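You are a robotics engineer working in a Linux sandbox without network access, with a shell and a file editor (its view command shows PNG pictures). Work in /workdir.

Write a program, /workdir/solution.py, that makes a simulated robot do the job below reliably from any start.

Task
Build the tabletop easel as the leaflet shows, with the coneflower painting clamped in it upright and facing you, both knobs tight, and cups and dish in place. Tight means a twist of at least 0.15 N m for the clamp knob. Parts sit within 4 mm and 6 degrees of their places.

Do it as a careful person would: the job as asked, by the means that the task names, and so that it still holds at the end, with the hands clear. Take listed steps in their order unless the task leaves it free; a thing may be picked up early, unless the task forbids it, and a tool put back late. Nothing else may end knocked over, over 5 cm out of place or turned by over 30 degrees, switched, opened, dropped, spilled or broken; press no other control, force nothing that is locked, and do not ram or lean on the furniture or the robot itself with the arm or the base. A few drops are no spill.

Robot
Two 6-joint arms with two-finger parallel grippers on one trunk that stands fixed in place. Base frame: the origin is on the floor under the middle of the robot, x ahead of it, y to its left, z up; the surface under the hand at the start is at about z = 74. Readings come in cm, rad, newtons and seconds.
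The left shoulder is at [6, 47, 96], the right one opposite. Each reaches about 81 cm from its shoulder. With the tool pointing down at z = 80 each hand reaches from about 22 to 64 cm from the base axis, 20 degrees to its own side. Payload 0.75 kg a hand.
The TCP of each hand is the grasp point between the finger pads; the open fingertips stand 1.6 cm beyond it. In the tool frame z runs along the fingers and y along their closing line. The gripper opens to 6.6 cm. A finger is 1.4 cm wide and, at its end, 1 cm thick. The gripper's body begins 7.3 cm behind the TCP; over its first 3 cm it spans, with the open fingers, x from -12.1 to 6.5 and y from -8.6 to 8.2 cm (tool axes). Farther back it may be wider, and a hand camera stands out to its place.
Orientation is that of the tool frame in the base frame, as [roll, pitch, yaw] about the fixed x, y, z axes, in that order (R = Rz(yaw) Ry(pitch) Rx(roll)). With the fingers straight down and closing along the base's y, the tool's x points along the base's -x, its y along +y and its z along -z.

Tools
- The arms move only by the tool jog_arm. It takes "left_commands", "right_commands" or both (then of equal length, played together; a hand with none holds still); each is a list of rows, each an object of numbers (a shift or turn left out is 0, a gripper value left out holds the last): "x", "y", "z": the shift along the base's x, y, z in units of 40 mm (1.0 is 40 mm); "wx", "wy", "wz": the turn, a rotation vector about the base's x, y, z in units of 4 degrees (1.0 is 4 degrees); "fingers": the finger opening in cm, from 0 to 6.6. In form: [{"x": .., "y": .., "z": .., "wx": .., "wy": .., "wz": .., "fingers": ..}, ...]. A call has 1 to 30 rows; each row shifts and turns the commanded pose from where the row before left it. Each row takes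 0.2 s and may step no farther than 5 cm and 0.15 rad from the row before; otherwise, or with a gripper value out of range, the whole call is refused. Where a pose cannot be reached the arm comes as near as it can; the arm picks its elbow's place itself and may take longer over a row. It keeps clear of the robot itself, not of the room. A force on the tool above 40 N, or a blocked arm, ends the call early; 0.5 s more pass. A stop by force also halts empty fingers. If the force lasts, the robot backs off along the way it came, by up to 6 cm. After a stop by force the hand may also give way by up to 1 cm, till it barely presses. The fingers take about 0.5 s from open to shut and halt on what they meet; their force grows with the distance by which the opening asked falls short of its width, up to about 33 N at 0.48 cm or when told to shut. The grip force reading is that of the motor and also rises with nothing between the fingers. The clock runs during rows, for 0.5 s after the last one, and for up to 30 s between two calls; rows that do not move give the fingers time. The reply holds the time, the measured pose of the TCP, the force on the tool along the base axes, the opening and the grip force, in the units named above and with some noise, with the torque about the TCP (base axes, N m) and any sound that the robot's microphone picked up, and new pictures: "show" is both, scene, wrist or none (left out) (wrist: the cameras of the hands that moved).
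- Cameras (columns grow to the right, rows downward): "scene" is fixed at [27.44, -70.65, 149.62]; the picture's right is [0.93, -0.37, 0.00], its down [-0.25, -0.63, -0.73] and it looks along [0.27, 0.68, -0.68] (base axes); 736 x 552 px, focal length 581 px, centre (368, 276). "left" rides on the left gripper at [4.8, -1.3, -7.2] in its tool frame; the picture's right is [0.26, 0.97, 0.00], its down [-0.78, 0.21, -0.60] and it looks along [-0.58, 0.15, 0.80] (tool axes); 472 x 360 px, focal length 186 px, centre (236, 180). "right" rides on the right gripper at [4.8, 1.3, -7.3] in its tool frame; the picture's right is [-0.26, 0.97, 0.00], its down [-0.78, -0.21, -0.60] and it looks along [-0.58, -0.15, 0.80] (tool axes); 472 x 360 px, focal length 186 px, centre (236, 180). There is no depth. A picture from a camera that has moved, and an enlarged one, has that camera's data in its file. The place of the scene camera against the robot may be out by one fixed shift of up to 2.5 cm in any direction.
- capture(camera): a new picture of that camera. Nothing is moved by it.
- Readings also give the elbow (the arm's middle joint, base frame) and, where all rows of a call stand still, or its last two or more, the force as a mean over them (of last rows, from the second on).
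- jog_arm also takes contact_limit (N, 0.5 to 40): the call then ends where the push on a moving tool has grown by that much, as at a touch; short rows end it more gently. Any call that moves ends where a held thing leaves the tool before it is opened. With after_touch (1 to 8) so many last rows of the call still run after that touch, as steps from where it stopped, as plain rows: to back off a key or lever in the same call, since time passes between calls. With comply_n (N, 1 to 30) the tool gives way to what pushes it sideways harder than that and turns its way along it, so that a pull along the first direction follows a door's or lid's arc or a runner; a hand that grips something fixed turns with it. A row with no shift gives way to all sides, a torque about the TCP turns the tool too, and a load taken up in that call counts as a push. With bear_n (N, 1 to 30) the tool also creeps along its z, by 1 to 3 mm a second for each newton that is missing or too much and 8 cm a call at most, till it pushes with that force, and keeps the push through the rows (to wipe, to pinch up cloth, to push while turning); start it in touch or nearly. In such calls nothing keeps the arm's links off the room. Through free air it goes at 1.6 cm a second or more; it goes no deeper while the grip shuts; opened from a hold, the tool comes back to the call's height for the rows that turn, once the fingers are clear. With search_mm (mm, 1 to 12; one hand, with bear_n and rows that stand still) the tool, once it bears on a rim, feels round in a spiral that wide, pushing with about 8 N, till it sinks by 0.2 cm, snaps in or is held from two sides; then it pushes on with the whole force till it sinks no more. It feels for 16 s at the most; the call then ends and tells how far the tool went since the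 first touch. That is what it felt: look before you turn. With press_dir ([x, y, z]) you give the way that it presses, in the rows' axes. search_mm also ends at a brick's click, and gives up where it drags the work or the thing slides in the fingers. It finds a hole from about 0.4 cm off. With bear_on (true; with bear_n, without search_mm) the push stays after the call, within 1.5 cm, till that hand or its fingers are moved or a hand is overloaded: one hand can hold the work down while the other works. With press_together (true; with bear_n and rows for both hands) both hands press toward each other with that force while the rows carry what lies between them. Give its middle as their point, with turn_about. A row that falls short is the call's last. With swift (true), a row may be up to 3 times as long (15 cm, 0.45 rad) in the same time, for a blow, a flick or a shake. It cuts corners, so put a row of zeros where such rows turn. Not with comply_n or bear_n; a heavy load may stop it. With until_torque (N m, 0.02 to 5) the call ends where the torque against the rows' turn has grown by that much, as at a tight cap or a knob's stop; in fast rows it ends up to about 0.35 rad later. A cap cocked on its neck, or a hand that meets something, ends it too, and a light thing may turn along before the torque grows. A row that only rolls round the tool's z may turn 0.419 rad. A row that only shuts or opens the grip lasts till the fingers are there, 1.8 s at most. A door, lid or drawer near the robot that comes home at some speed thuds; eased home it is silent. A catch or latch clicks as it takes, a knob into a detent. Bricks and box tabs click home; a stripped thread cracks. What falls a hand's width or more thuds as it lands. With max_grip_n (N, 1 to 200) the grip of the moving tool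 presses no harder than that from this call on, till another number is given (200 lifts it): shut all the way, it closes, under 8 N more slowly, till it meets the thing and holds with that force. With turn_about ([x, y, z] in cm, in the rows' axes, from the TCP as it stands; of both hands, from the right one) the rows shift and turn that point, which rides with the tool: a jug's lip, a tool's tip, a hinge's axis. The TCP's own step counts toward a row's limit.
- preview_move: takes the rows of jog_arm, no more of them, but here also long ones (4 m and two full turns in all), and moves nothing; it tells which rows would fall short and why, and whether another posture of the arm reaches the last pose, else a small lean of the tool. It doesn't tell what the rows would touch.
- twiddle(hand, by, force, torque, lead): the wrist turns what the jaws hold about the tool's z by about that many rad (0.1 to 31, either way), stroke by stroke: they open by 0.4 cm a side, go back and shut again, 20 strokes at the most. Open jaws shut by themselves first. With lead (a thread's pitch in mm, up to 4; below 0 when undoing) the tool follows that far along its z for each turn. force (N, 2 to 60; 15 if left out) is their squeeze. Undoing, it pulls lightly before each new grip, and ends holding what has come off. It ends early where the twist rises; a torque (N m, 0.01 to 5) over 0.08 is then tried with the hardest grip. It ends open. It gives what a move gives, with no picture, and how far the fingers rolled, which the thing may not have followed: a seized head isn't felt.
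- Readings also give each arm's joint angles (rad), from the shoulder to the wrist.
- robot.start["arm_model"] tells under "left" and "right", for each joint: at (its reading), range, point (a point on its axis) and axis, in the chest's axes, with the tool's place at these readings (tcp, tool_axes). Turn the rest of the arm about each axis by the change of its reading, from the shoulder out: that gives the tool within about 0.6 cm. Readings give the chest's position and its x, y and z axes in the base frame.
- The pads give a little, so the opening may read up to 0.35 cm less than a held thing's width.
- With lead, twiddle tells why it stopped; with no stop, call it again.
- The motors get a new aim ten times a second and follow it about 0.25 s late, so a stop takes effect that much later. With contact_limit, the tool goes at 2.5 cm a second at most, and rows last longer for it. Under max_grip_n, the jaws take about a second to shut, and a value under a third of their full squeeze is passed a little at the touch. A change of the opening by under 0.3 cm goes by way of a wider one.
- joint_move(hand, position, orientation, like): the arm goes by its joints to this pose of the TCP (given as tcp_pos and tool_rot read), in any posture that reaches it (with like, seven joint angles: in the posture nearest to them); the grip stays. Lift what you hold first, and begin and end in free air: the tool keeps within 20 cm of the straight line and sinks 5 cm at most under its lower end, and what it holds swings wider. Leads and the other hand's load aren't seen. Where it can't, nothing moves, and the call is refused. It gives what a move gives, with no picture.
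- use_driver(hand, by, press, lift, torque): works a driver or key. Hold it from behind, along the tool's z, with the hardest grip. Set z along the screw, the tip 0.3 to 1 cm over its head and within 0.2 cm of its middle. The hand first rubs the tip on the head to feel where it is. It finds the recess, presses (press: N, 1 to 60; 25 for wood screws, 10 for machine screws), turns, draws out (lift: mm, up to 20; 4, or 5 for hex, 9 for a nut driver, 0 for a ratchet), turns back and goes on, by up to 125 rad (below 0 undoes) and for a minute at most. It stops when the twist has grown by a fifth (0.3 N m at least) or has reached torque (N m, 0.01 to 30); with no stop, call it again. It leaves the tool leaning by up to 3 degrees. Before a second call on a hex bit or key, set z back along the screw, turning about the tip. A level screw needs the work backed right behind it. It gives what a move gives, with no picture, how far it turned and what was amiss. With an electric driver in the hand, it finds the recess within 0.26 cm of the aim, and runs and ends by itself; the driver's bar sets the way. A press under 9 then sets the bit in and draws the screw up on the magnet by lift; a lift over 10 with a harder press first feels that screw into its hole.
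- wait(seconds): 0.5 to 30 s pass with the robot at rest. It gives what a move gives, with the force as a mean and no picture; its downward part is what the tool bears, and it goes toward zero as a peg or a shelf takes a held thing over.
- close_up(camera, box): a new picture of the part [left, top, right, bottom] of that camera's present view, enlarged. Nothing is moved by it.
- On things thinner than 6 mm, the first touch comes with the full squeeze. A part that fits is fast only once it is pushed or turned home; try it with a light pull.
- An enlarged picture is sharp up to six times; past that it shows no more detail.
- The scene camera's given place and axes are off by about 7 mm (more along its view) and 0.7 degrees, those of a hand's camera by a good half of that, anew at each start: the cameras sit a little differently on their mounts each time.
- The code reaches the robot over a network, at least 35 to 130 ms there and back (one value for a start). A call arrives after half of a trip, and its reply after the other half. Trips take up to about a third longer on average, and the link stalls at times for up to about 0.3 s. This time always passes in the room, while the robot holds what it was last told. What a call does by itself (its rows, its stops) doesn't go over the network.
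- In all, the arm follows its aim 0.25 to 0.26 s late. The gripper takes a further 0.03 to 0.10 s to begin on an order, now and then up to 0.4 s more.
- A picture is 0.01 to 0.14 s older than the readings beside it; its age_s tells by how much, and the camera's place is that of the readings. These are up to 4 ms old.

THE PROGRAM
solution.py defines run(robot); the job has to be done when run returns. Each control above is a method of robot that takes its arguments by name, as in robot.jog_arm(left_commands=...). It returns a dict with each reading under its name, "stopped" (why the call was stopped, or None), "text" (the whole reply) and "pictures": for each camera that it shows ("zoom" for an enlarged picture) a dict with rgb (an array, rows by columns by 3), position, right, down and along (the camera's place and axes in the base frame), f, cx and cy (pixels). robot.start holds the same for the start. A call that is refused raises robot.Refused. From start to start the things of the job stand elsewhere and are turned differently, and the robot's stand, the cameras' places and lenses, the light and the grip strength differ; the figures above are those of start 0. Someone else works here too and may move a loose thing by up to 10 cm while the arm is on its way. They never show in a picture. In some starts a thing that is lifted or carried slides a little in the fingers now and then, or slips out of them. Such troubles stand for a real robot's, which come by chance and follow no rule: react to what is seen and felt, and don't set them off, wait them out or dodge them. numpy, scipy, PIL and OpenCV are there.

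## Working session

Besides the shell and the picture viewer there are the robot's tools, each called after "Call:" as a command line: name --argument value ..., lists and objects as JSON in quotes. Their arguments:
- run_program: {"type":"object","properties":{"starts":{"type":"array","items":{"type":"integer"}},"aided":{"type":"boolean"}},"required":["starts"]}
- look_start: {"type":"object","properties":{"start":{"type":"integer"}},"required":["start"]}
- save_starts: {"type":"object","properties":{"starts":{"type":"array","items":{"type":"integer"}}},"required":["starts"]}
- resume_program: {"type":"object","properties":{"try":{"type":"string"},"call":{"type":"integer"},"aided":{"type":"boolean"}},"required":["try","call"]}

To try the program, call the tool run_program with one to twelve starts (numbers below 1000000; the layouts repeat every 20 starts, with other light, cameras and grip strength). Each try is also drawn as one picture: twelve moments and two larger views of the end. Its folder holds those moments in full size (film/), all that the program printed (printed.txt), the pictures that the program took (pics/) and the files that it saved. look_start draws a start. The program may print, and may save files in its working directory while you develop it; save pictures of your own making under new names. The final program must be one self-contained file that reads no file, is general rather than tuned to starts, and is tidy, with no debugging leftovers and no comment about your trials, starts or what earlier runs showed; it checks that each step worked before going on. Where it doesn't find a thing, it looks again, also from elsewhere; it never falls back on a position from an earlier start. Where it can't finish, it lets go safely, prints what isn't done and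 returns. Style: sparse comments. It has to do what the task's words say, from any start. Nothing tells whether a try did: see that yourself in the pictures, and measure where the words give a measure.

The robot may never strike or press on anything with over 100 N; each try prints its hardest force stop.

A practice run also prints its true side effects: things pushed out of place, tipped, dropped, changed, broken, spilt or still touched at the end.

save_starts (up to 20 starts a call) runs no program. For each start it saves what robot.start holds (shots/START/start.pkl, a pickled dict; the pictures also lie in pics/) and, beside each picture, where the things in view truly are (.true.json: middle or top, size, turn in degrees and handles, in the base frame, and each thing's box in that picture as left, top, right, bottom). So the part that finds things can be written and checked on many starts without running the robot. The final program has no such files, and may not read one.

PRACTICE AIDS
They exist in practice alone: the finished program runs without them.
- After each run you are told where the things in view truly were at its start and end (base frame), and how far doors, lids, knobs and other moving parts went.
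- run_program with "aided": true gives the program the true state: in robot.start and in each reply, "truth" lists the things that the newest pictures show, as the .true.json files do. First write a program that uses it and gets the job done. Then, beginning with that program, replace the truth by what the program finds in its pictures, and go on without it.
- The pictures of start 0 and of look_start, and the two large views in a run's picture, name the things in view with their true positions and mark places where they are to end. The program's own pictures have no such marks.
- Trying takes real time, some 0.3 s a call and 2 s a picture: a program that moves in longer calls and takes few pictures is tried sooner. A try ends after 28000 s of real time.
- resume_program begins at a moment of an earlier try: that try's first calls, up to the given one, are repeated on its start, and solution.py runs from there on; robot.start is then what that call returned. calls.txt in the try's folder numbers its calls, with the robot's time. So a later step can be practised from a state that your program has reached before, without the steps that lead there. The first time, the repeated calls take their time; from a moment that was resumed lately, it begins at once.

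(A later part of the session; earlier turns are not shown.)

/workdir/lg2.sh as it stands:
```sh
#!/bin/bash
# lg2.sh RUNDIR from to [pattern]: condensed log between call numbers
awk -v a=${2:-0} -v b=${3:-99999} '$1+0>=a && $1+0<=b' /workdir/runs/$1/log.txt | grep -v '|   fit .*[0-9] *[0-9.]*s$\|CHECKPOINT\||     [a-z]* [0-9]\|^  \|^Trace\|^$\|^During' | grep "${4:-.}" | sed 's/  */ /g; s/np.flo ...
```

Call:
run_program --starts '[1000,1001,1002,1003,1004,1005,1006,1007,1008,1009]' --aided false

```text
start 1000: the program ran to its end; ended at 2346 s after 1278 calls; force stops 0; side effects: none; picture: runs/031_start1000/film.png
truly, at the start (base frame, cm): easel base middle [44.9, -6.0, 78.3], turned -90.0 degrees; easel upright middle [48.7, 13.9, 76.6], turned -90.0 degrees; stop peg middle [55.1, -36.0, 76.8], turned 53.0 degrees; water cup middle [62.4, 38.9, 75.8], turned 91.0 degrees; easel upright middle [48.7, 8.9, 76.6], turned -90.0 degrees; stop peg middle [66.4, -11.6, 75.8], turned -93.0 degrees; water cup middle [68.1, 14.9, 76.5], turned 41.0 degrees; easel ledge middle [37.5, -29.5, 76.2], turned -90.0 degrees; coneflower painting middle [44.5, 26.7, 76.7], turned -90.0 degrees; top clamp middle [45.7, -33.0, 76.6], turned -81.0 degrees; head rail middle [73.9, -31.7, 74.6], turned 51.0 degrees; porcelain dish middle [59.1, -23.1, 76.0], turned 12.0 degrees; clamp knob middle [59.4, -9.2, 75.9], turned -13.0 degrees; clamp knob middle [60.2, -30.7, 75.9], turned 39.0 degrees; easel board middle [50.5, -6.0, 75.6], turned -90.0 degrees
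truly, at the end (base frame, cm): easel base middle [45.5, -6.5, 78.3], turned -87.0 degrees; easel upright middle [50.6, -11.7, 89.8], turned -88.0 degrees; water cup middle [39.5, -14.0, 78.2], turned 103.0 degrees; easel upright middle [50.1, -0.8, 89.8], turned -87.0 degrees; water cup middle [38.9, 0.4, 78.2], turned -45.0 degrees; easel ledge middle [48.4, -6.3, 85.8], turned -87.0 degrees; coneflower painting middle [49.6, -6.1, 91.6], turned -88.0 degrees; top clamp middle [51.7, -6.2, 97.2], turned -87.0 degrees; head rail middle [52.7, -6.2, 101.0], turned 92.0 degrees; porcelain dish middle [39.2, -6.7, 77.3], turned -87.0 degrees; clamp knob middle [52.8, -0.7, 102.3], turned -157.0 degrees; clamp knob middle [53.3, -11.6, 102.3], turned -138.0 degrees
The easel is built.

start 1001: the program ran to its end; ended at 321 s after 161 calls; force stops 0; side effects: none; picture: runs/031_start1001/film.png
truly, at the start (base frame, cm): easel base middle [44.5, -6.6, 78.3], turned -91.0 degrees; easel upright middle [48.6, 13.2, 76.6], turned -91.0 degrees; stop peg middle [64.1, 9.8, 76.8], turned 42.0 degrees; water cup middle [67.1, 34.3, 76.9], turned -63.0 degrees; easel upright middle [48.6, 8.2, 76.6], turned -91.0 degrees; stop peg middle [70.6, -34.5, 75.7], turned -66.0 degrees; water cup middle [53.5, 39.3, 75.8], turned 31.0 degrees; easel ledge middle [34.6, -39.5, 76.2], turned 88.0 degrees; coneflower painting middle [61.1, 22.4, 75.3], turned -163.0 degrees; top clamp middle [53.0, -35.9, 75.9], turned -23.0 degrees; head rail middle [64.7, -31.8, 75.7], turned -85.0 degrees; porcelain dish middle [69.3, -12.4, 75.5], turned 9.0 degrees; clamp knob middle [48.0, 17.5, 75.9], turned 148.0 degrees; clamp knob middle [58.7, -23.2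, 75.9], turned 69.0 degrees; easel board middle [50.2, -6.7, 75.6], turned -91.0 degrees
truly, at the end (base frame, cm): easel base middle [44.5, -6.6, 78.3], turned -91.0 degrees; easel upright middle [48.6, 13.2, 76.6], turned -91.0 degrees; stop peg middle [64.1, 9.8, 76.8], turned 42.0 degrees; water cup middle [67.1, 34.3, 76.9], turned -63.0 degrees; easel upright middle [48.6, 8.2, 76.6], turned -91.0 degrees; stop peg middle [70.6, -34.5, 75.7], turned -66.0 degrees; water cup middle [53.5, 39.3, 75.8], turned 31.0 degrees; easel ledge middle [34.6, -39.5, 76.2], turned 88.0 degrees; coneflower painting middle [61.1, 22.4, 75.3], turned -163.0 degrees; top clamp middle [53.0, -35.9, 75.9], turned -23.0 degrees; head rail middle [64.7, -31.8, 75.7], turned -85.0 degrees; porcelain dish middle [77.4, -14.5, 74.9], turned 7.0 degrees; clamp knob middle [48.0, 17.5, 75.9], turned 148.0 degrees; clamp knob middle [58.7, -23.2, 75.9], turned 69.0 degrees; easel board middle [50.2, -6.7, 75.6], turned -91.0 degrees
CAPPED

start 1002: the program ran to its end; ended at 2365 s after 1363 calls; force stops 1, the hardest at 45 N; side effects: none; picture: runs/031_start1002/film.png
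truly, at the start (base frame, cm): easel base middle [44.3, -6.0, 78.3], turned -90.0 degrees; easel upright middle [48.3, 13.9, 76.6], turned -90.0 degrees; stop peg middle [44.1, 17.4, 76.8], turned 106.0 degrees; water cup middle [65.3, 37.2, 76.5], turned 95.0 degrees; easel upright middle [48.3, 8.9, 76.6], turned -90.0 degrees; stop peg middle [56.5, 5.0, 76.8], turned 65.0 degrees; water cup middle [53.9, 25.2, 76.9], turned 175.0 degrees; easel ledge middle [36.8, -29.5, 76.2], turned -90.0 degrees; coneflower painting middle [44.2, 26.7, 76.7], turned -90.0 degrees; top clamp middle [46.9, -29.5, 76.7], turned -90.0 degrees; head rail middle [57.3, -22.6, 75.7], turned -26.0 degrees; porcelain dish middle [71.4, -27.2, 74.9], turned 150.0 degrees; clamp knob middle [69.5, -18.5, 74.8], turned -179.0 degrees; clamp knob middle [63.9, 5.3, 75.9], turned 13.0 degrees; easel board middle [50.0, -6.0, 75.6], turned -90.0 degrees
truly, at the end (base frame, cm): easel base middle [45.2, -6.7, 78.3], turned -91.0 degrees; easel upright middle [49.9, -12.2, 89.8], turned -91.0 degrees; stop peg middle [48.0, -12.2, 83.9], turned 87.0 degrees; water cup middle [38.7, -13.8, 78.2], turned 3.0 degrees; easel upright middle [50.1, -1.3, 89.8], turned -91.0 degrees; stop peg middle [48.2, -1.2, 83.9], turned -83.0 degrees; water cup middle [39.0, 0.6, 78.2], turned 120.0 degrees; easel ledge middle [48.0, -6.7, 85.8], turned -91.0 degrees; coneflower painting middle [49.3, -6.6, 91.6], turned -91.0 degrees; top clamp middle [51.3, -6.8, 97.2], turned -91.0 degrees; head rail middle [52.4, -6.8, 100.9], turned -92.0 degrees; porcelain dish middle [38.8, -6.5, 77.3], turned 89.0 degrees; clamp knob middle [52.6, -12.3, 102.3], turned 55.0 degrees; clamp knob middle [52.8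, -1.4, 102.3], turned 5.0 degrees
The easel is built.

start 1003: the program ran to its end; ended at 2222 s after 1236 calls; force stops 0; side effects: none; picture: runs/031_start1003/film.png
truly, at the start (base frame, cm): easel base middle [39.9, -1.0, 78.3], turned -90.0 degrees; easel upright middle [43.7, 18.9, 76.6], turned -90.0 degrees; stop peg middle [63.1, 4.6, 75.7], turned 98.0 degrees; water cup middle [63.0, 44.2, 75.8], turned 26.0 degrees; easel upright middle [43.7, 13.9, 76.6], turned -90.0 degrees; stop peg middle [40.7, 22.3, 76.8], turned -74.0 degrees; water cup middle [51.5, 28.6, 76.9], turned -64.0 degrees; easel ledge middle [31.8, -22.7, 76.2], turned 100.0 degrees; coneflower painting middle [39.5, 31.7, 76.7], turned -90.0 degrees; top clamp middle [51.2, -19.7, 75.9], turned -155.0 degrees; head rail middle [53.0, -33.6, 75.7], turned -174.0 degrees; porcelain dish middle [65.3, -4.9, 75.5], turned -45.0 degrees; clamp knob middle [59.9, 22.2, 75.9], turned 21.0 degrees; clamp knob middle [54.5, -10.5, 75.9], turned -120.0 degrees; easel board middle [45.5, -1.0, 75.6], turned -90.0 degrees; tabletop easel leaflet middle [77.8, 31.4, 87.3], turned -88.0 degrees
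truly, at the end (base frame, cm): easel base middle [40.9, -1.4, 78.3], turned -95.0 degrees; easel upright middle [45.3, -7.2, 89.8], turned -95.0 degrees; stop peg middle [44.3, 3.8, 83.9], turned -87.0 degrees; water cup middle [34.0, -8.0, 78.2], turned -49.0 degrees; easel upright middle [46.2, 3.7, 89.8], turned -95.0 degrees; stop peg middle [43.4, -7.1, 83.9], turned -95.0 degrees; water cup middle [35.2, 6.3, 78.2], turned -78.0 degrees; easel ledge middle [43.8, -1.6, 85.8], turned -95.0 degrees; coneflower painting middle [45.0, -1.7, 91.6], turned -95.0 degrees; top clamp middle [47.1, -1.9, 97.2], turned -95.0 degrees; head rail middle [48.1, -2.0, 101.0], turned 84.0 degrees; porcelain dish middle [34.7, -0.7, 77.3], turned 85.0 degrees; clamp knob middle [47.9, -7.4, 102.3], turned -114.0 degrees; clamp knob middle [48.9, 3.4, 102.3], turned 161.0 degrees
The easel is built.

start 1004: the program ran to its end; ended at 2310 s after 1341 calls; force stops 0; side effects: none; picture: runs/031_start1004/film.png
truly, at the start (base frame, cm): easel base middle [39.9, -1.0, 78.3], turned -90.0 degrees; easel upright middle [43.7, 18.9, 76.6], turned -90.0 degrees; stop peg middle [55.5, -18.0, 76.8], turned 50.0 degrees; water cup middle [54.1, 47.0, 75.8], turned -141.0 degrees; easel upright middle [43.7, 13.9, 76.6], turned -90.0 degrees; stop peg middle [33.8, -15.6, 76.8], turned -151.0 degrees; water cup middle [63.7, 17.0, 76.4], turned -10.0 degrees; easel ledge middle [31.9, -29.7, 76.2], turned 68.0 degrees; coneflower painting middle [39.5, 31.7, 76.7], turned -90.0 degrees; top clamp middle [42.5, -24.5, 76.7], turned -90.0 degrees; head rail middle [58.4, -34.0, 75.7], turned -160.0 degrees; porcelain dish middle [52.1, -24.3, 76.0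], turned 45.0 degrees; clamp knob middle [61.5, 24.0, 75.9], turned 163.0 degrees; clamp knob middle [65.4, -17.6, 74.8], turned 25.0 degrees; easel board middle [45.5, -1.0, 75.6], turned -90.0 degrees
truly, at the end (base frame, cm): easel base middle [39.7, -0.9, 78.3], turned -91.0 degrees; easel upright middle [44.4, -6.5, 89.8], turned -92.0 degrees; water cup middle [33.2, -7.9, 78.2], turned 109.0 degrees; easel upright middle [44.7, 4.4, 89.8], turned -92.0 degrees; stop peg middle [42.8, 4.5, 83.9], turned -119.0 degrees; water cup middle [33.6, 6.4, 78.2], turned 34.0 degrees; easel ledge middle [42.6, -1.0, 85.8], turned -91.0 degrees; coneflower painting middle [43.8, -0.8, 91.6], turned -92.0 degrees; top clamp middle [45.9, -1.0, 97.2], turned -91.0 degrees; head rail middle [47.0, -1.1, 100.9], turned 88.0 degrees; porcelain dish middle [33.3, -0.7, 77.3], turned 89.0 degrees; clamp knob middle [47.4, 4.4, 102.3], turned 57.0 degrees; clamp knob middle [47.1, -6.5, 102.3], turned -39.0 degrees
The easel is built.

start 1005: the program ran to its end; ended at 2020 s after 1103 calls; force stops 0; side effects: none; picture: runs/031_start1005/film.png
truly, at the start (base frame, cm): easel base middle [39.2, 1.7, 78.3], turned -90.0 degrees; easel upright middle [43.1, 21.6, 76.6], turned -90.0 degrees; stop peg middle [53.1, -18.0, 76.8], turned 63.0 degrees; water cup middle [62.6, 24.2, 76.5], turned 139.0 degrees; easel upright middle [43.1, 16.6, 76.6], turned -90.0 degrees; stop peg middle [65.5, -3.0, 75.7], turned -100.0 degrees; water cup middle [45.1, 49.6, 75.8], turned 34.0 degrees; easel ledge middle [32.4, -29.4, 76.2], turned 99.0 degrees; coneflower painting middle [39.0, 34.4, 76.7], turned -90.0 degrees; top clamp middle [41.8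, -21.8, 76.7], turned -90.0 degrees; head rail middle [53.2, -24.3, 75.7], turned 174.0 degrees; porcelain dish middle [67.0, -15.6, 74.9], turned -159.0 degrees; clamp knob middle [53.6, -6.4, 75.9], turned -180.0 degrees; easel board middle [44.9, 1.7, 75.6], turned -90.0 degrees
truly, at the end (base frame, cm): easel base middle [39.4, 1.7, 78.3], turned -90.0 degrees; easel upright middle [44.2, -3.8, 89.8], turned -90.0 degrees; water cup middle [33.1, 8.9, 78.2], turned -168.0 degrees; easel upright middle [44.2, 7.2, 89.8], turned -90.0 degrees; water cup middle [33.0, -5.5, 78.2], turned -98.0 degrees; easel ledge middle [42.2, 1.7, 85.8], turned -90.0 degrees; coneflower painting middle [43.5, 1.9, 91.6], turned -91.0 degrees; top clamp middle [45.6, 1.7, 97.2], turned -90.0 degrees; head rail middle [46.6, 1.7, 101.0], turned 89.0 degrees; porcelain dish middle [33.0, 1.8, 77.3], turned -90.0 degrees; clamp knob middle [46.9, 7.1, 102.3], turned 3.0 degrees; clamp knob middle [46.9, -3.8, 102.3], turned -35.0 degrees
The easel is built.

start 1006: the program ran to its end; ended at 380 s after 187 calls; force stops 0; side effects: te peg0 is still touched; picture: runs/031_start1006/film.png
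truly, at the start (base frame, cm): easel base middle [39.9, 9.0, 78.3], turned -90.0 degrees; easel upright middle [43.7, 28.9, 76.6], turned -90.0 degrees; stop peg middle [53.1, 5.9, 76.8], turned -71.0 degrees; water cup middle [49.3, 43.8, 76.9], turned -92.0 degrees; easel upright middle [43.7, 23.9, 76.6], turned -90.0 degrees; stop peg middle [59.7, -20.7, 76.8], turned 62.0 degrees; water cup middle [63.8, 26.9, 76.4], turned -53.0 degrees; easel ledge middle [31.9, -14.0, 76.2], turned 89.0 degrees; coneflower painting middle [39.5, 41.7, 76.7], turned -90.0 degrees; top clamp middle [40.1, -21.2, 76.5], turned -80.0 degrees; head rail middle [52.4, -13.7, 75.7], turned 24.0 degrees; porcelain dish middle [58.2, -1.2, 76.0], turned -158.0 degrees; clamp knob middle [61.1, 20.4, 75.9], turned -36.0 degrees; clamp knob middle [66.9, 9.0, 74.8], turned -90.0 degrees; easel board middle [45.5, 9.0, 75.6], turned -90.0 degrees
truly, at the end (base frame, cm): easel base middle [39.8, 9.0, 78.3], turned -90.0 degrees; easel upright middle [43.7, 28.9, 76.6], turned -90.0 degrees; stop peg middle [5.3, -72.9, 112.1], turned 116.0 degrees; water cup middle [48.8, 43.9, 76.9], turned -93.0 degrees; easel upright middle [43.7, 23.9, 76.6], turned -90.0 degrees; stop peg middle [59.7, -20.7, 76.8], turned 62.0 degrees; water cup middle [63.8, 26.9, 76.4], turned -53.0 degrees; easel ledge middle [31.9, -14.0, 76.2], turned 89.0 degrees; coneflower painting middle [39.5, 41.7, 76.7], turned -90.0 degrees; top clamp middle [40.1, -21.2, 76.5], turned -80.0 degrees; head rail middle [52.4, -13.7, 75.7], turned 24.0 degrees; porcelain dish middle [57.5, 37.4, 76.0], turned 180.0 degrees; clamp knob middle [61.1, 20.4, 75.9], turned -36.0 degrees; clamp knob middle [54.5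, 17.9, 75.9], turned -108.0 degrees; easel board middle [45.5, 9.0, 75.6], turned -90.0 degrees
CAPPED

start 1007: the program ran to its end; ended at 2172 s after 1220 calls; force stops 0; side effects: none; picture: runs/031_start1007/film.png
truly, at the start (base frame, cm): easel base middle [39.8, 7.2, 78.3], turned -89.0 degrees; easel upright middle [43.2, 27.2, 76.6], turned -89.0 degrees; stop peg middle [53.2, -3.3, 76.8], turned -163.0 degrees; water cup middle [61.2, 25.1, 76.9], turned 145.0 degrees; easel upright middle [43.3, 22.2, 76.6], turned -89.0 degrees; stop peg middle [57.8, 8.3, 76.8], turned 109.0 degrees; water cup middle [62.6, 43.9, 76.4], turned 145.0 degrees; easel ledge middle [35.3, -20.9, 76.2], turned -90.0 degrees; coneflower painting middle [38.7, 39.9, 76.7], turned -89.0 degrees; top clamp middle [43.1, -16.2, 76.7], turned -89.0 degrees; head rail middle [57.3, -11.2, 75.7], turned 12.0 degrees; porcelain dish middle [63.8, -22.7, 75.8], turned -140.0 degrees; clamp knob middle [58.9, 13.5, 75.9], turned 109.0 degrees; clamp knob middle [53.5, 9.8, 75.9], turned -115.0 degrees; easel board middle [45.5, 7.3, 75.6], turned -89.0 degrees
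truly, at the end (base frame, cm): easel base middle [40.0, 7.2, 78.3], turned -89.0 degrees; easel upright middle [45.0, 1.9, 89.8], turned -89.0 degrees; stop peg middle [43.1, 1.8, 83.9], turned -87.0 degrees; water cup middle [33.5, 14.3, 78.2], turned -132.0 degrees; easel upright middle [44.7, 12.8, 89.8], turned -89.0 degrees; stop peg middle [42.8, 12.8, 83.9], turned -63.0 degrees; water cup middle [33.9, -0.2, 78.2], turned 131.0 degrees; easel ledge middle [42.9, 7.3, 85.8], turned -89.0 degrees; coneflower painting middle [44.1, 7.3, 91.6], turned -89.0 degrees; top clamp middle [46.2, 7.4, 97.2], turned -89.0 degrees; head rail middle [47.2, 7.4, 101.0], turned 90.0 degrees; porcelain dish middle [33.7, 7.1, 77.3], turned -88.0 degrees; clamp knob middle [47.4, 12.9, 102.3], turned -23.0 degrees; clamp knob middle [47.7, 2.0, 102.3], turned -176.0 degrees
The easel is built.

start 1008: the program ran to its end; ended at 2552 s after 1390 calls; force stops 0; side effects: none; picture: runs/031_start1008/film.png
truly, at the start (base frame, cm): easel base middle [39.8, -1.0, 78.3], turned -90.0 degrees; easel upright middle [43.7, 18.9, 76.6], turned -90.0 degrees; stop peg middle [43.6, -14.2, 76.8], turned 72.0 degrees; water cup middle [59.2, 42.2, 76.5], turned 174.0 degrees; easel upright middle [43.7, 13.9, 76.6], turned -90.0 degrees; stop peg middle [61.9, 13.5, 76.8], turned -48.0 degrees; water cup middle [34.4, 39.1, 76.9], turned 29.0 degrees; easel ledge middle [34.3, -31.2, 76.2], turned -80.0 degrees; coneflower painting middle [47.9, 42.9, 75.1], turned 72.0 degrees; top clamp middle [51.8, -32.5, 75.9], turned 74.0 degrees; head rail middle [72.0, -23.5, 74.6], turned -146.0 degrees; porcelain dish middle [35.4, -16.9, 76.0], turned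 49.0 degrees; clamp knob middle [54.7, -2.4, 75.9], turned 160.0 degrees; clamp knob middle [63.5, -4.7, 74.8], turned 117.0 degrees; easel board middle [45.5, -1.0, 75.6], turned -90.0 degrees; tabletop easel leaflet middle [74.7, 32.5, 87.3], turned -90.0 degrees
truly, at the end (base frame, cm): easel base middle [40.1, -1.0, 78.3], turned -90.0 degrees; easel upright middle [44.9, -6.5, 89.8], turned -90.0 degrees; stop peg middle [43.0, -6.5, 83.9], turned 117.0 degrees; water cup middle [33.8, -8.3, 78.2], turned 68.0 degrees; easel upright middle [44.9, 4.4, 89.8], turned -90.0 degrees; water cup middle [33.8, 6.1, 78.2], turned -80.0 degrees; easel ledge middle [42.9, -1.0, 85.8], turned -90.0 degrees; coneflower painting middle [44.2, -1.1, 91.6], turned -90.0 degrees; top clamp middle [46.3, -1.0, 97.2], turned -90.0 degrees; head rail middle [47.3, -1.0, 101.0], turned -91.0 degrees; porcelain dish middle [33.8, -1.0, 77.3], turned 90.0 degrees; clamp knob middle [47.6, -6.5, 102.3], turned 103.0 degrees; clamp knob middle [47.6, 4.4, 102.3], turned -14.0 degrees
The easel is built.

start 1009: the program ran to its end; ended at 1963 s after 1174 calls; force stops 0; side effects: none; picture: runs/031_start1009/film.png
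truly, at the start (base frame, cm): easel base middle [39.8, 9.0, 78.3], turned -90.0 degrees; easel upright middle [43.7, 28.9, 76.6], turned -90.0 degrees; stop peg middle [60.4, -4.2, 76.8], turned 169.0 degrees; water cup middle [59.8, 48.6, 76.9], turned -90.0 degrees; easel upright middle [43.7, 23.9, 76.6], turned -90.0 degrees; stop peg middle [44.1, -10.7, 76.8], turned -89.0 degrees; water cup middle [51.3, 38.0, 76.9], turned 176.0 degrees; easel ledge middle [32.4, -14.5, 76.2], turned -90.0 degrees; coneflower painting middle [39.5, 41.7, 76.7], turned -90.0 degrees; top clamp middle [46.9, -22.6, 75.9], turned -68.0 degrees; head rail middle [61.9, -16.3, 75.7], turned -89.0 degrees; porcelain dish middle [54.3, -4.3, 76.0], turned -70.0 degrees; clamp knob middle [59.7, 31.8, 75.9], turned -70.0 degrees; clamp knob middle [65.8, 10.2, 74.8], turned -23.0 degrees; tabletop easel leaflet middle [75.5, 39.2, 87.3], turned -90.0 degrees; easel board middle [45.5, 9.0, 75.6], turned -90.0 degrees
truly, at the end (base frame, cm): easel base middle [40.2, 9.4, 78.3], turned -90.0 degrees; easel upright middle [45.1, 4.0, 89.8], turned -90.0 degrees; stop peg middle [43.1, 14.9, 83.9], turned -92.0 degrees; water cup middle [34.0, 2.2, 78.2], turned -145.0 degrees; easel upright middle [45.0, 14.9, 89.8], turned -89.0 degrees; stop peg middle [43.2, 3.9, 83.9], turned 64.0 degrees; water cup middle [33.9, 16.6, 78.2], turned 164.0 degrees; easel ledge middle [43.1, 9.5, 85.8], turned -90.0 degrees; coneflower painting middle [44.4, 9.6, 91.6], turned -90.0 degrees; top clamp middle [46.4, 9.5, 97.2], turned -90.0 degrees; head rail middle [47.5, 9.5, 100.9], turned -90.0 degrees; porcelain dish middle [33.9, 9.5, 77.3], turned -90.0 degrees; clamp knob middle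 [47.7, 4.0, 102.3], turned 16.0 degrees; clamp knob middle [47.7, 14.9, 102.3], turned 113.0 degrees
The easel is built.
```

```bash
cd /workdir; for s in 1000 1001 1002 1003 1004 1005 1006 1007 1008 1009; do echo "== $s"; grep -a "MISHAP\|STOP\|SOUND\|tie\|rehold" runs/031_start$s/log.txt | cut -c1-130 | sed 's/  */ /g' | head -14; done; W=150 ./lg2.sh 031_start1001 30 200 | head -40
```

```text
== 1000
78 203| rehold 0.44 0.14 0.36 0.32 0.08 0.03 0.35 0.33 0.59 0.52 0.23
645 1044| tie -1 [-0.15 -0.02 0.02]
786 1350| tie 1 [-0.13 -0.04 0.01]
921 1626| tie -1 [-0.15 -0.06 -0.07]
970 1757| MISHAP the right arm cannot follow a line
== 1001
44 107| MISHAP no way was found to bring the dish to its place
57 138| MISHAP the dish can be neither gripped nor pushed
70 163| MISHAP the dish can be neither gripped nor pushed
83 187| MISHAP the dish can be neither gripped nor pushed
96 210| MISHAP the dish can be neither gripped nor pushed
109 233| MISHAP the dish can be neither gripped nor pushed
122 256| MISHAP the dish can be neither gripped nor pushed
135 278| MISHAP the dish can be neither gripped nor pushed
148 299| MISHAP the dish can be neither gripped nor pushed
161 320| MISHAP the dish can be neither gripped nor pushed
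== 1002
632 902| tie -1 [-0.09 -0.11 -0.07]
962 1546| tie -1 [-0.1 -0.08 -0.1 ]
971 1571| tie 1 [-0.14 -0.03 -0. ]
1003 1668| tie -1 [-0.09 -0.12 -0.22]
1104 1961| tie -1 [ 0.02 -0.13 -0.26]
1202 2168| tie 1 [-0.14 -0.08 0.01]
1242 2232| STOP stopped in row 13 (right hand): the force on the tool passed its limit at 45 N (the readings are from after the st
== 1003
666 1017| tie 1 [-0.2 -0.05 0.02]
735 1211| tie 1 [-0.23 -0.02 -0.05]
768 1306| STOP stopped in row 25 (left hand): the held thing left the tool; the commanded pose is now the measured one
768 1306| MISHAP stopped in row 25 (left hand): the held thing left the tool; the commanded pose is now the measured one
967 1769| tie -1 [ 0.11 -0.07 -0.11]
== 1004
226 381| MISHAP the upright does not go in
338 559| MISHAP the upright does not go in
796 1147| tie -1 [-0.12 -0.07 -0.02]
823 1193| tie 1 [-0.13 -0.06 0.02]
1008 1640| tie -1 [-0.11 -0.07 -0.06]
1017 1652| tie -1 [-0.12 -0.06 -0.08]
1025 1675| tie 1 [-0.13 -0.01 0.01]
1042 1726| tie -1 [-0.16 -0.05 -0.09]
1195 2130| tie 1 [-0.17 0.06 0.02]
== 1005
533 778| tie -1 [-0.12 -0.07 0.02]
540 790| tie 1 [-0.13 -0.03 0. ]
580 914| tie 1 [-0.14 -0. -0. ]
642 1101| tie 1 [-0.17 -0.08 0. ]
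680 1208| tie 1 [-0.14 -0.06 -0. ]
759 1371| tie 1 [-0.11 -0.07 0.06]
946 1827| tie 1 [-0.12 -0.06 0.02]
== 1006
107 256| MISHAP no way was found to bring the peg to its place
116 272| MISHAP no way was found to bring the peg to its place
123 278| MISHAP no way was found to bring the peg to its place
134 297| MISHAP no way was found to bring the peg to its place
142 308| MISHAP no way was found to bring the peg to its place
149 314| MISHAP no way was found to bring the peg to its place
160 337| MISHAP no way was found to bring the peg to its place
168 347| MISHAP no way was found to bring the peg to its place
175 354| MISHAP no way was found to bring the peg to its place
187 378| MISHAP no way was found to bring the peg to its place
== 1007
587 901| tie 1 [-0.14 0.02 0.07]
643 1044| tie -1 [-0.14 0.03 -0.05]
643 1044| tie 1 [-0.13 -0.01 0.03]
705 1213| STOP stopped in row 10 (right hand): the arm was blocked (arm near the robot's body); the commanded pose is now the meas
705 1213| MISHAP stopped in row 10 (right hand): the arm was blocked (arm near the robot's body); the commanded pose is now the me
795 1405| tie 1 [-0.13 -0.06 0.02]
1070 1973| tie 1 [-0.13 -0.1 0.04]
== 1008
131 287| STOP stopped in row 10 (left hand): the held thing left the tool; the commanded pose is now the measured one
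131 287| MISHAP stopped in row 10 (left hand): the held thing left the tool; the commanded pose is now the measured one
832 1331| tie -1 [-0.14 0.01 0.03]
832 1331| tie 1 [-0.14 -0.01 0.04]
889 1488| tie 1 [-0.17 -0.01 0. ]
960 1686| tie 1 [-0.15 -0.11 -0. ]
1028 1811| tie 1 [-0.11 -0.08 0.02]
1224 2338| rehold 0.80 0.69 0.83 0.34 0.43 0.39 0.24 0.37 0.62 0.33 0.29
== 1009
595 830| tie 1 [-0.13 -0.02 -0.01]
613 875| tie -1 [-0.11 -0.07 0.03]
651 966| tie 1 [-0.15 -0.05 -0.02]
694 1080| tie 1 [-0.14 -0.01 -0.02]
784 1251| tie 1 [-0.13 -0.05 -0.01]
1001 1737| tie 1 [-0.13 -0.1 -0.01]
40 92| ASIDE dish
40 92| PLAN dish [('10.9', 'r', 'Spot'), ('10.9', 'r', 'Spot'), ('10.9', 'r', 'Spot')]
40 92| hold right [ 0. -2.21 1.51] z [ 0. 0.71 -0.71] y [-1. -0. -0.] q [ 0.6 0.88 1.08 -0.41 0.63 0.71]
44 107| PLAN dish [('inf', 'l', 'NoneType'), ('inf', 'r', 'NoneType')]
44 107| MISHAP no way was found to bring the dish to its place
53 126| EASEL 0.88 [-5.64 -0.03] 0.1
57 138| MISHAP the dish can be neither gripped nor pushed
66 150| EASEL 0.88 [-5.64 -0.03] 0.1
70 163| MISHAP the dish can be neither gripped nor pushed
79 174| EASEL 0.89 [-5.64 -0.03] 0.1
83 187| MISHAP the dish can be neither gripped nor pushed
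92 198| EASEL 0.90 [-5.64 -0.03] 0.1
96 210| MISHAP the dish can be neither gripped nor pushed
105 221| EASEL 0.88 [-5.63 -0.03] 0.1
109 233| MISHAP the dish can be neither gripped nor pushed
118 244| EASEL 0.89 [-5.63 -0.02] 0.1
122 256| MISHAP the dish can be neither gripped nor pushed
131 267| EASEL 0.88 [-5.63 -0.02] 0.1
135 278| MISHAP the dish can be neither gripped nor pushed
144 288| EASEL 0.88 [-5.63 -0.02] 0.1
148 299| MISHAP the dish can be neither gripped nor pushed
157 310| EASEL 0.89 [-5.63 -0.02] 0.1
161 320| MISHAP the dish can be neither gripped nor pushed
161 320| CAPPED
```

View /workdir/runs/031_start1008/film.png

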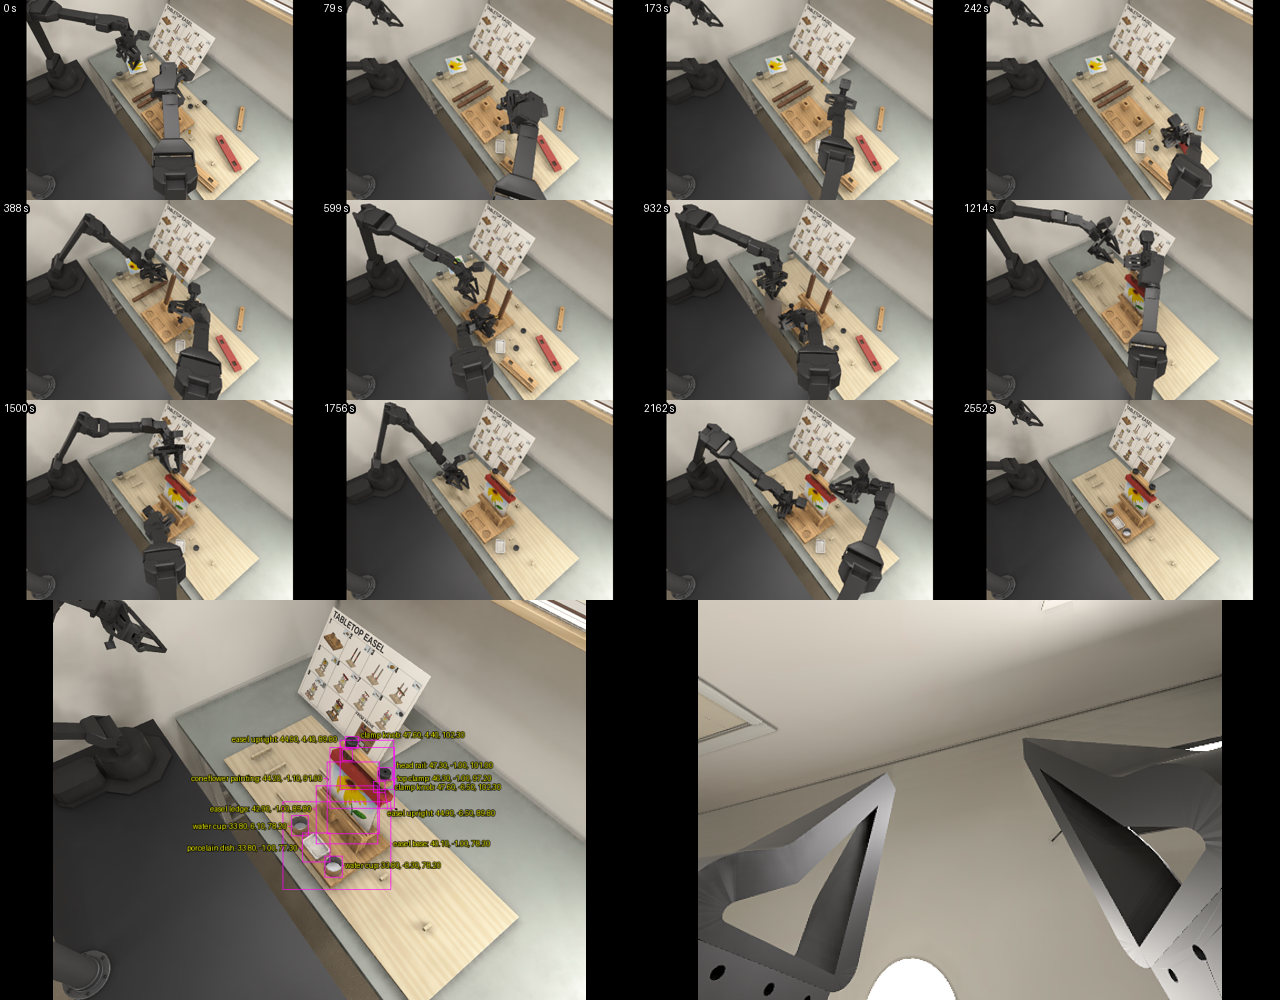

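```bash
cd /workdir; wc -l src/*.py; ls runs | tail -12
```

```text
   360 src/a_geom.py
    98 src/b_parts.py
   223 src/c_vision.py
   182 src/d_find.py
   324 src/e_arm.py
   283 src/f_bench.py
   831 src/g_handling.py
   475 src/h_build.py
    11 src/x_run.py
  2787 total
[ctx8] x_run.py recreated; bak/ has src backups; mock.py RUN = kinematic smoke test (no vision). exp7.py = painting pick experiment
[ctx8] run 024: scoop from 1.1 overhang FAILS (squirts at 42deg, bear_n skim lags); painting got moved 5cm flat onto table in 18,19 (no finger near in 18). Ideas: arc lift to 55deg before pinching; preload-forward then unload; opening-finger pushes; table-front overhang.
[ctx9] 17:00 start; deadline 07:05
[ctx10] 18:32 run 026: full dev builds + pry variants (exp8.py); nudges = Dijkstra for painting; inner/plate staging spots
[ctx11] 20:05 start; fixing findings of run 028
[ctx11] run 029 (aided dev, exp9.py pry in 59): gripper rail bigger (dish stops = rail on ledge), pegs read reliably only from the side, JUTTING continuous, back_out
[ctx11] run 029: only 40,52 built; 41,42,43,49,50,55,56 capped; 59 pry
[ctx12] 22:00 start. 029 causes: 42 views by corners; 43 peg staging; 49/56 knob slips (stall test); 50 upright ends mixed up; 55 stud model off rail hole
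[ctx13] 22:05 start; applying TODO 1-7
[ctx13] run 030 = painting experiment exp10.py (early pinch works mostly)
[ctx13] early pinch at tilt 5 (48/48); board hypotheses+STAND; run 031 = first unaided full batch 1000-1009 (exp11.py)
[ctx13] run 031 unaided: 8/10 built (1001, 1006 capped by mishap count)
030_start94
030_start99
031_start1000
031_start1001
031_start1002
031_start1003
031_start1004
031_start1005
031_start1006
031_start1007
031_start1008
031_start1009
```

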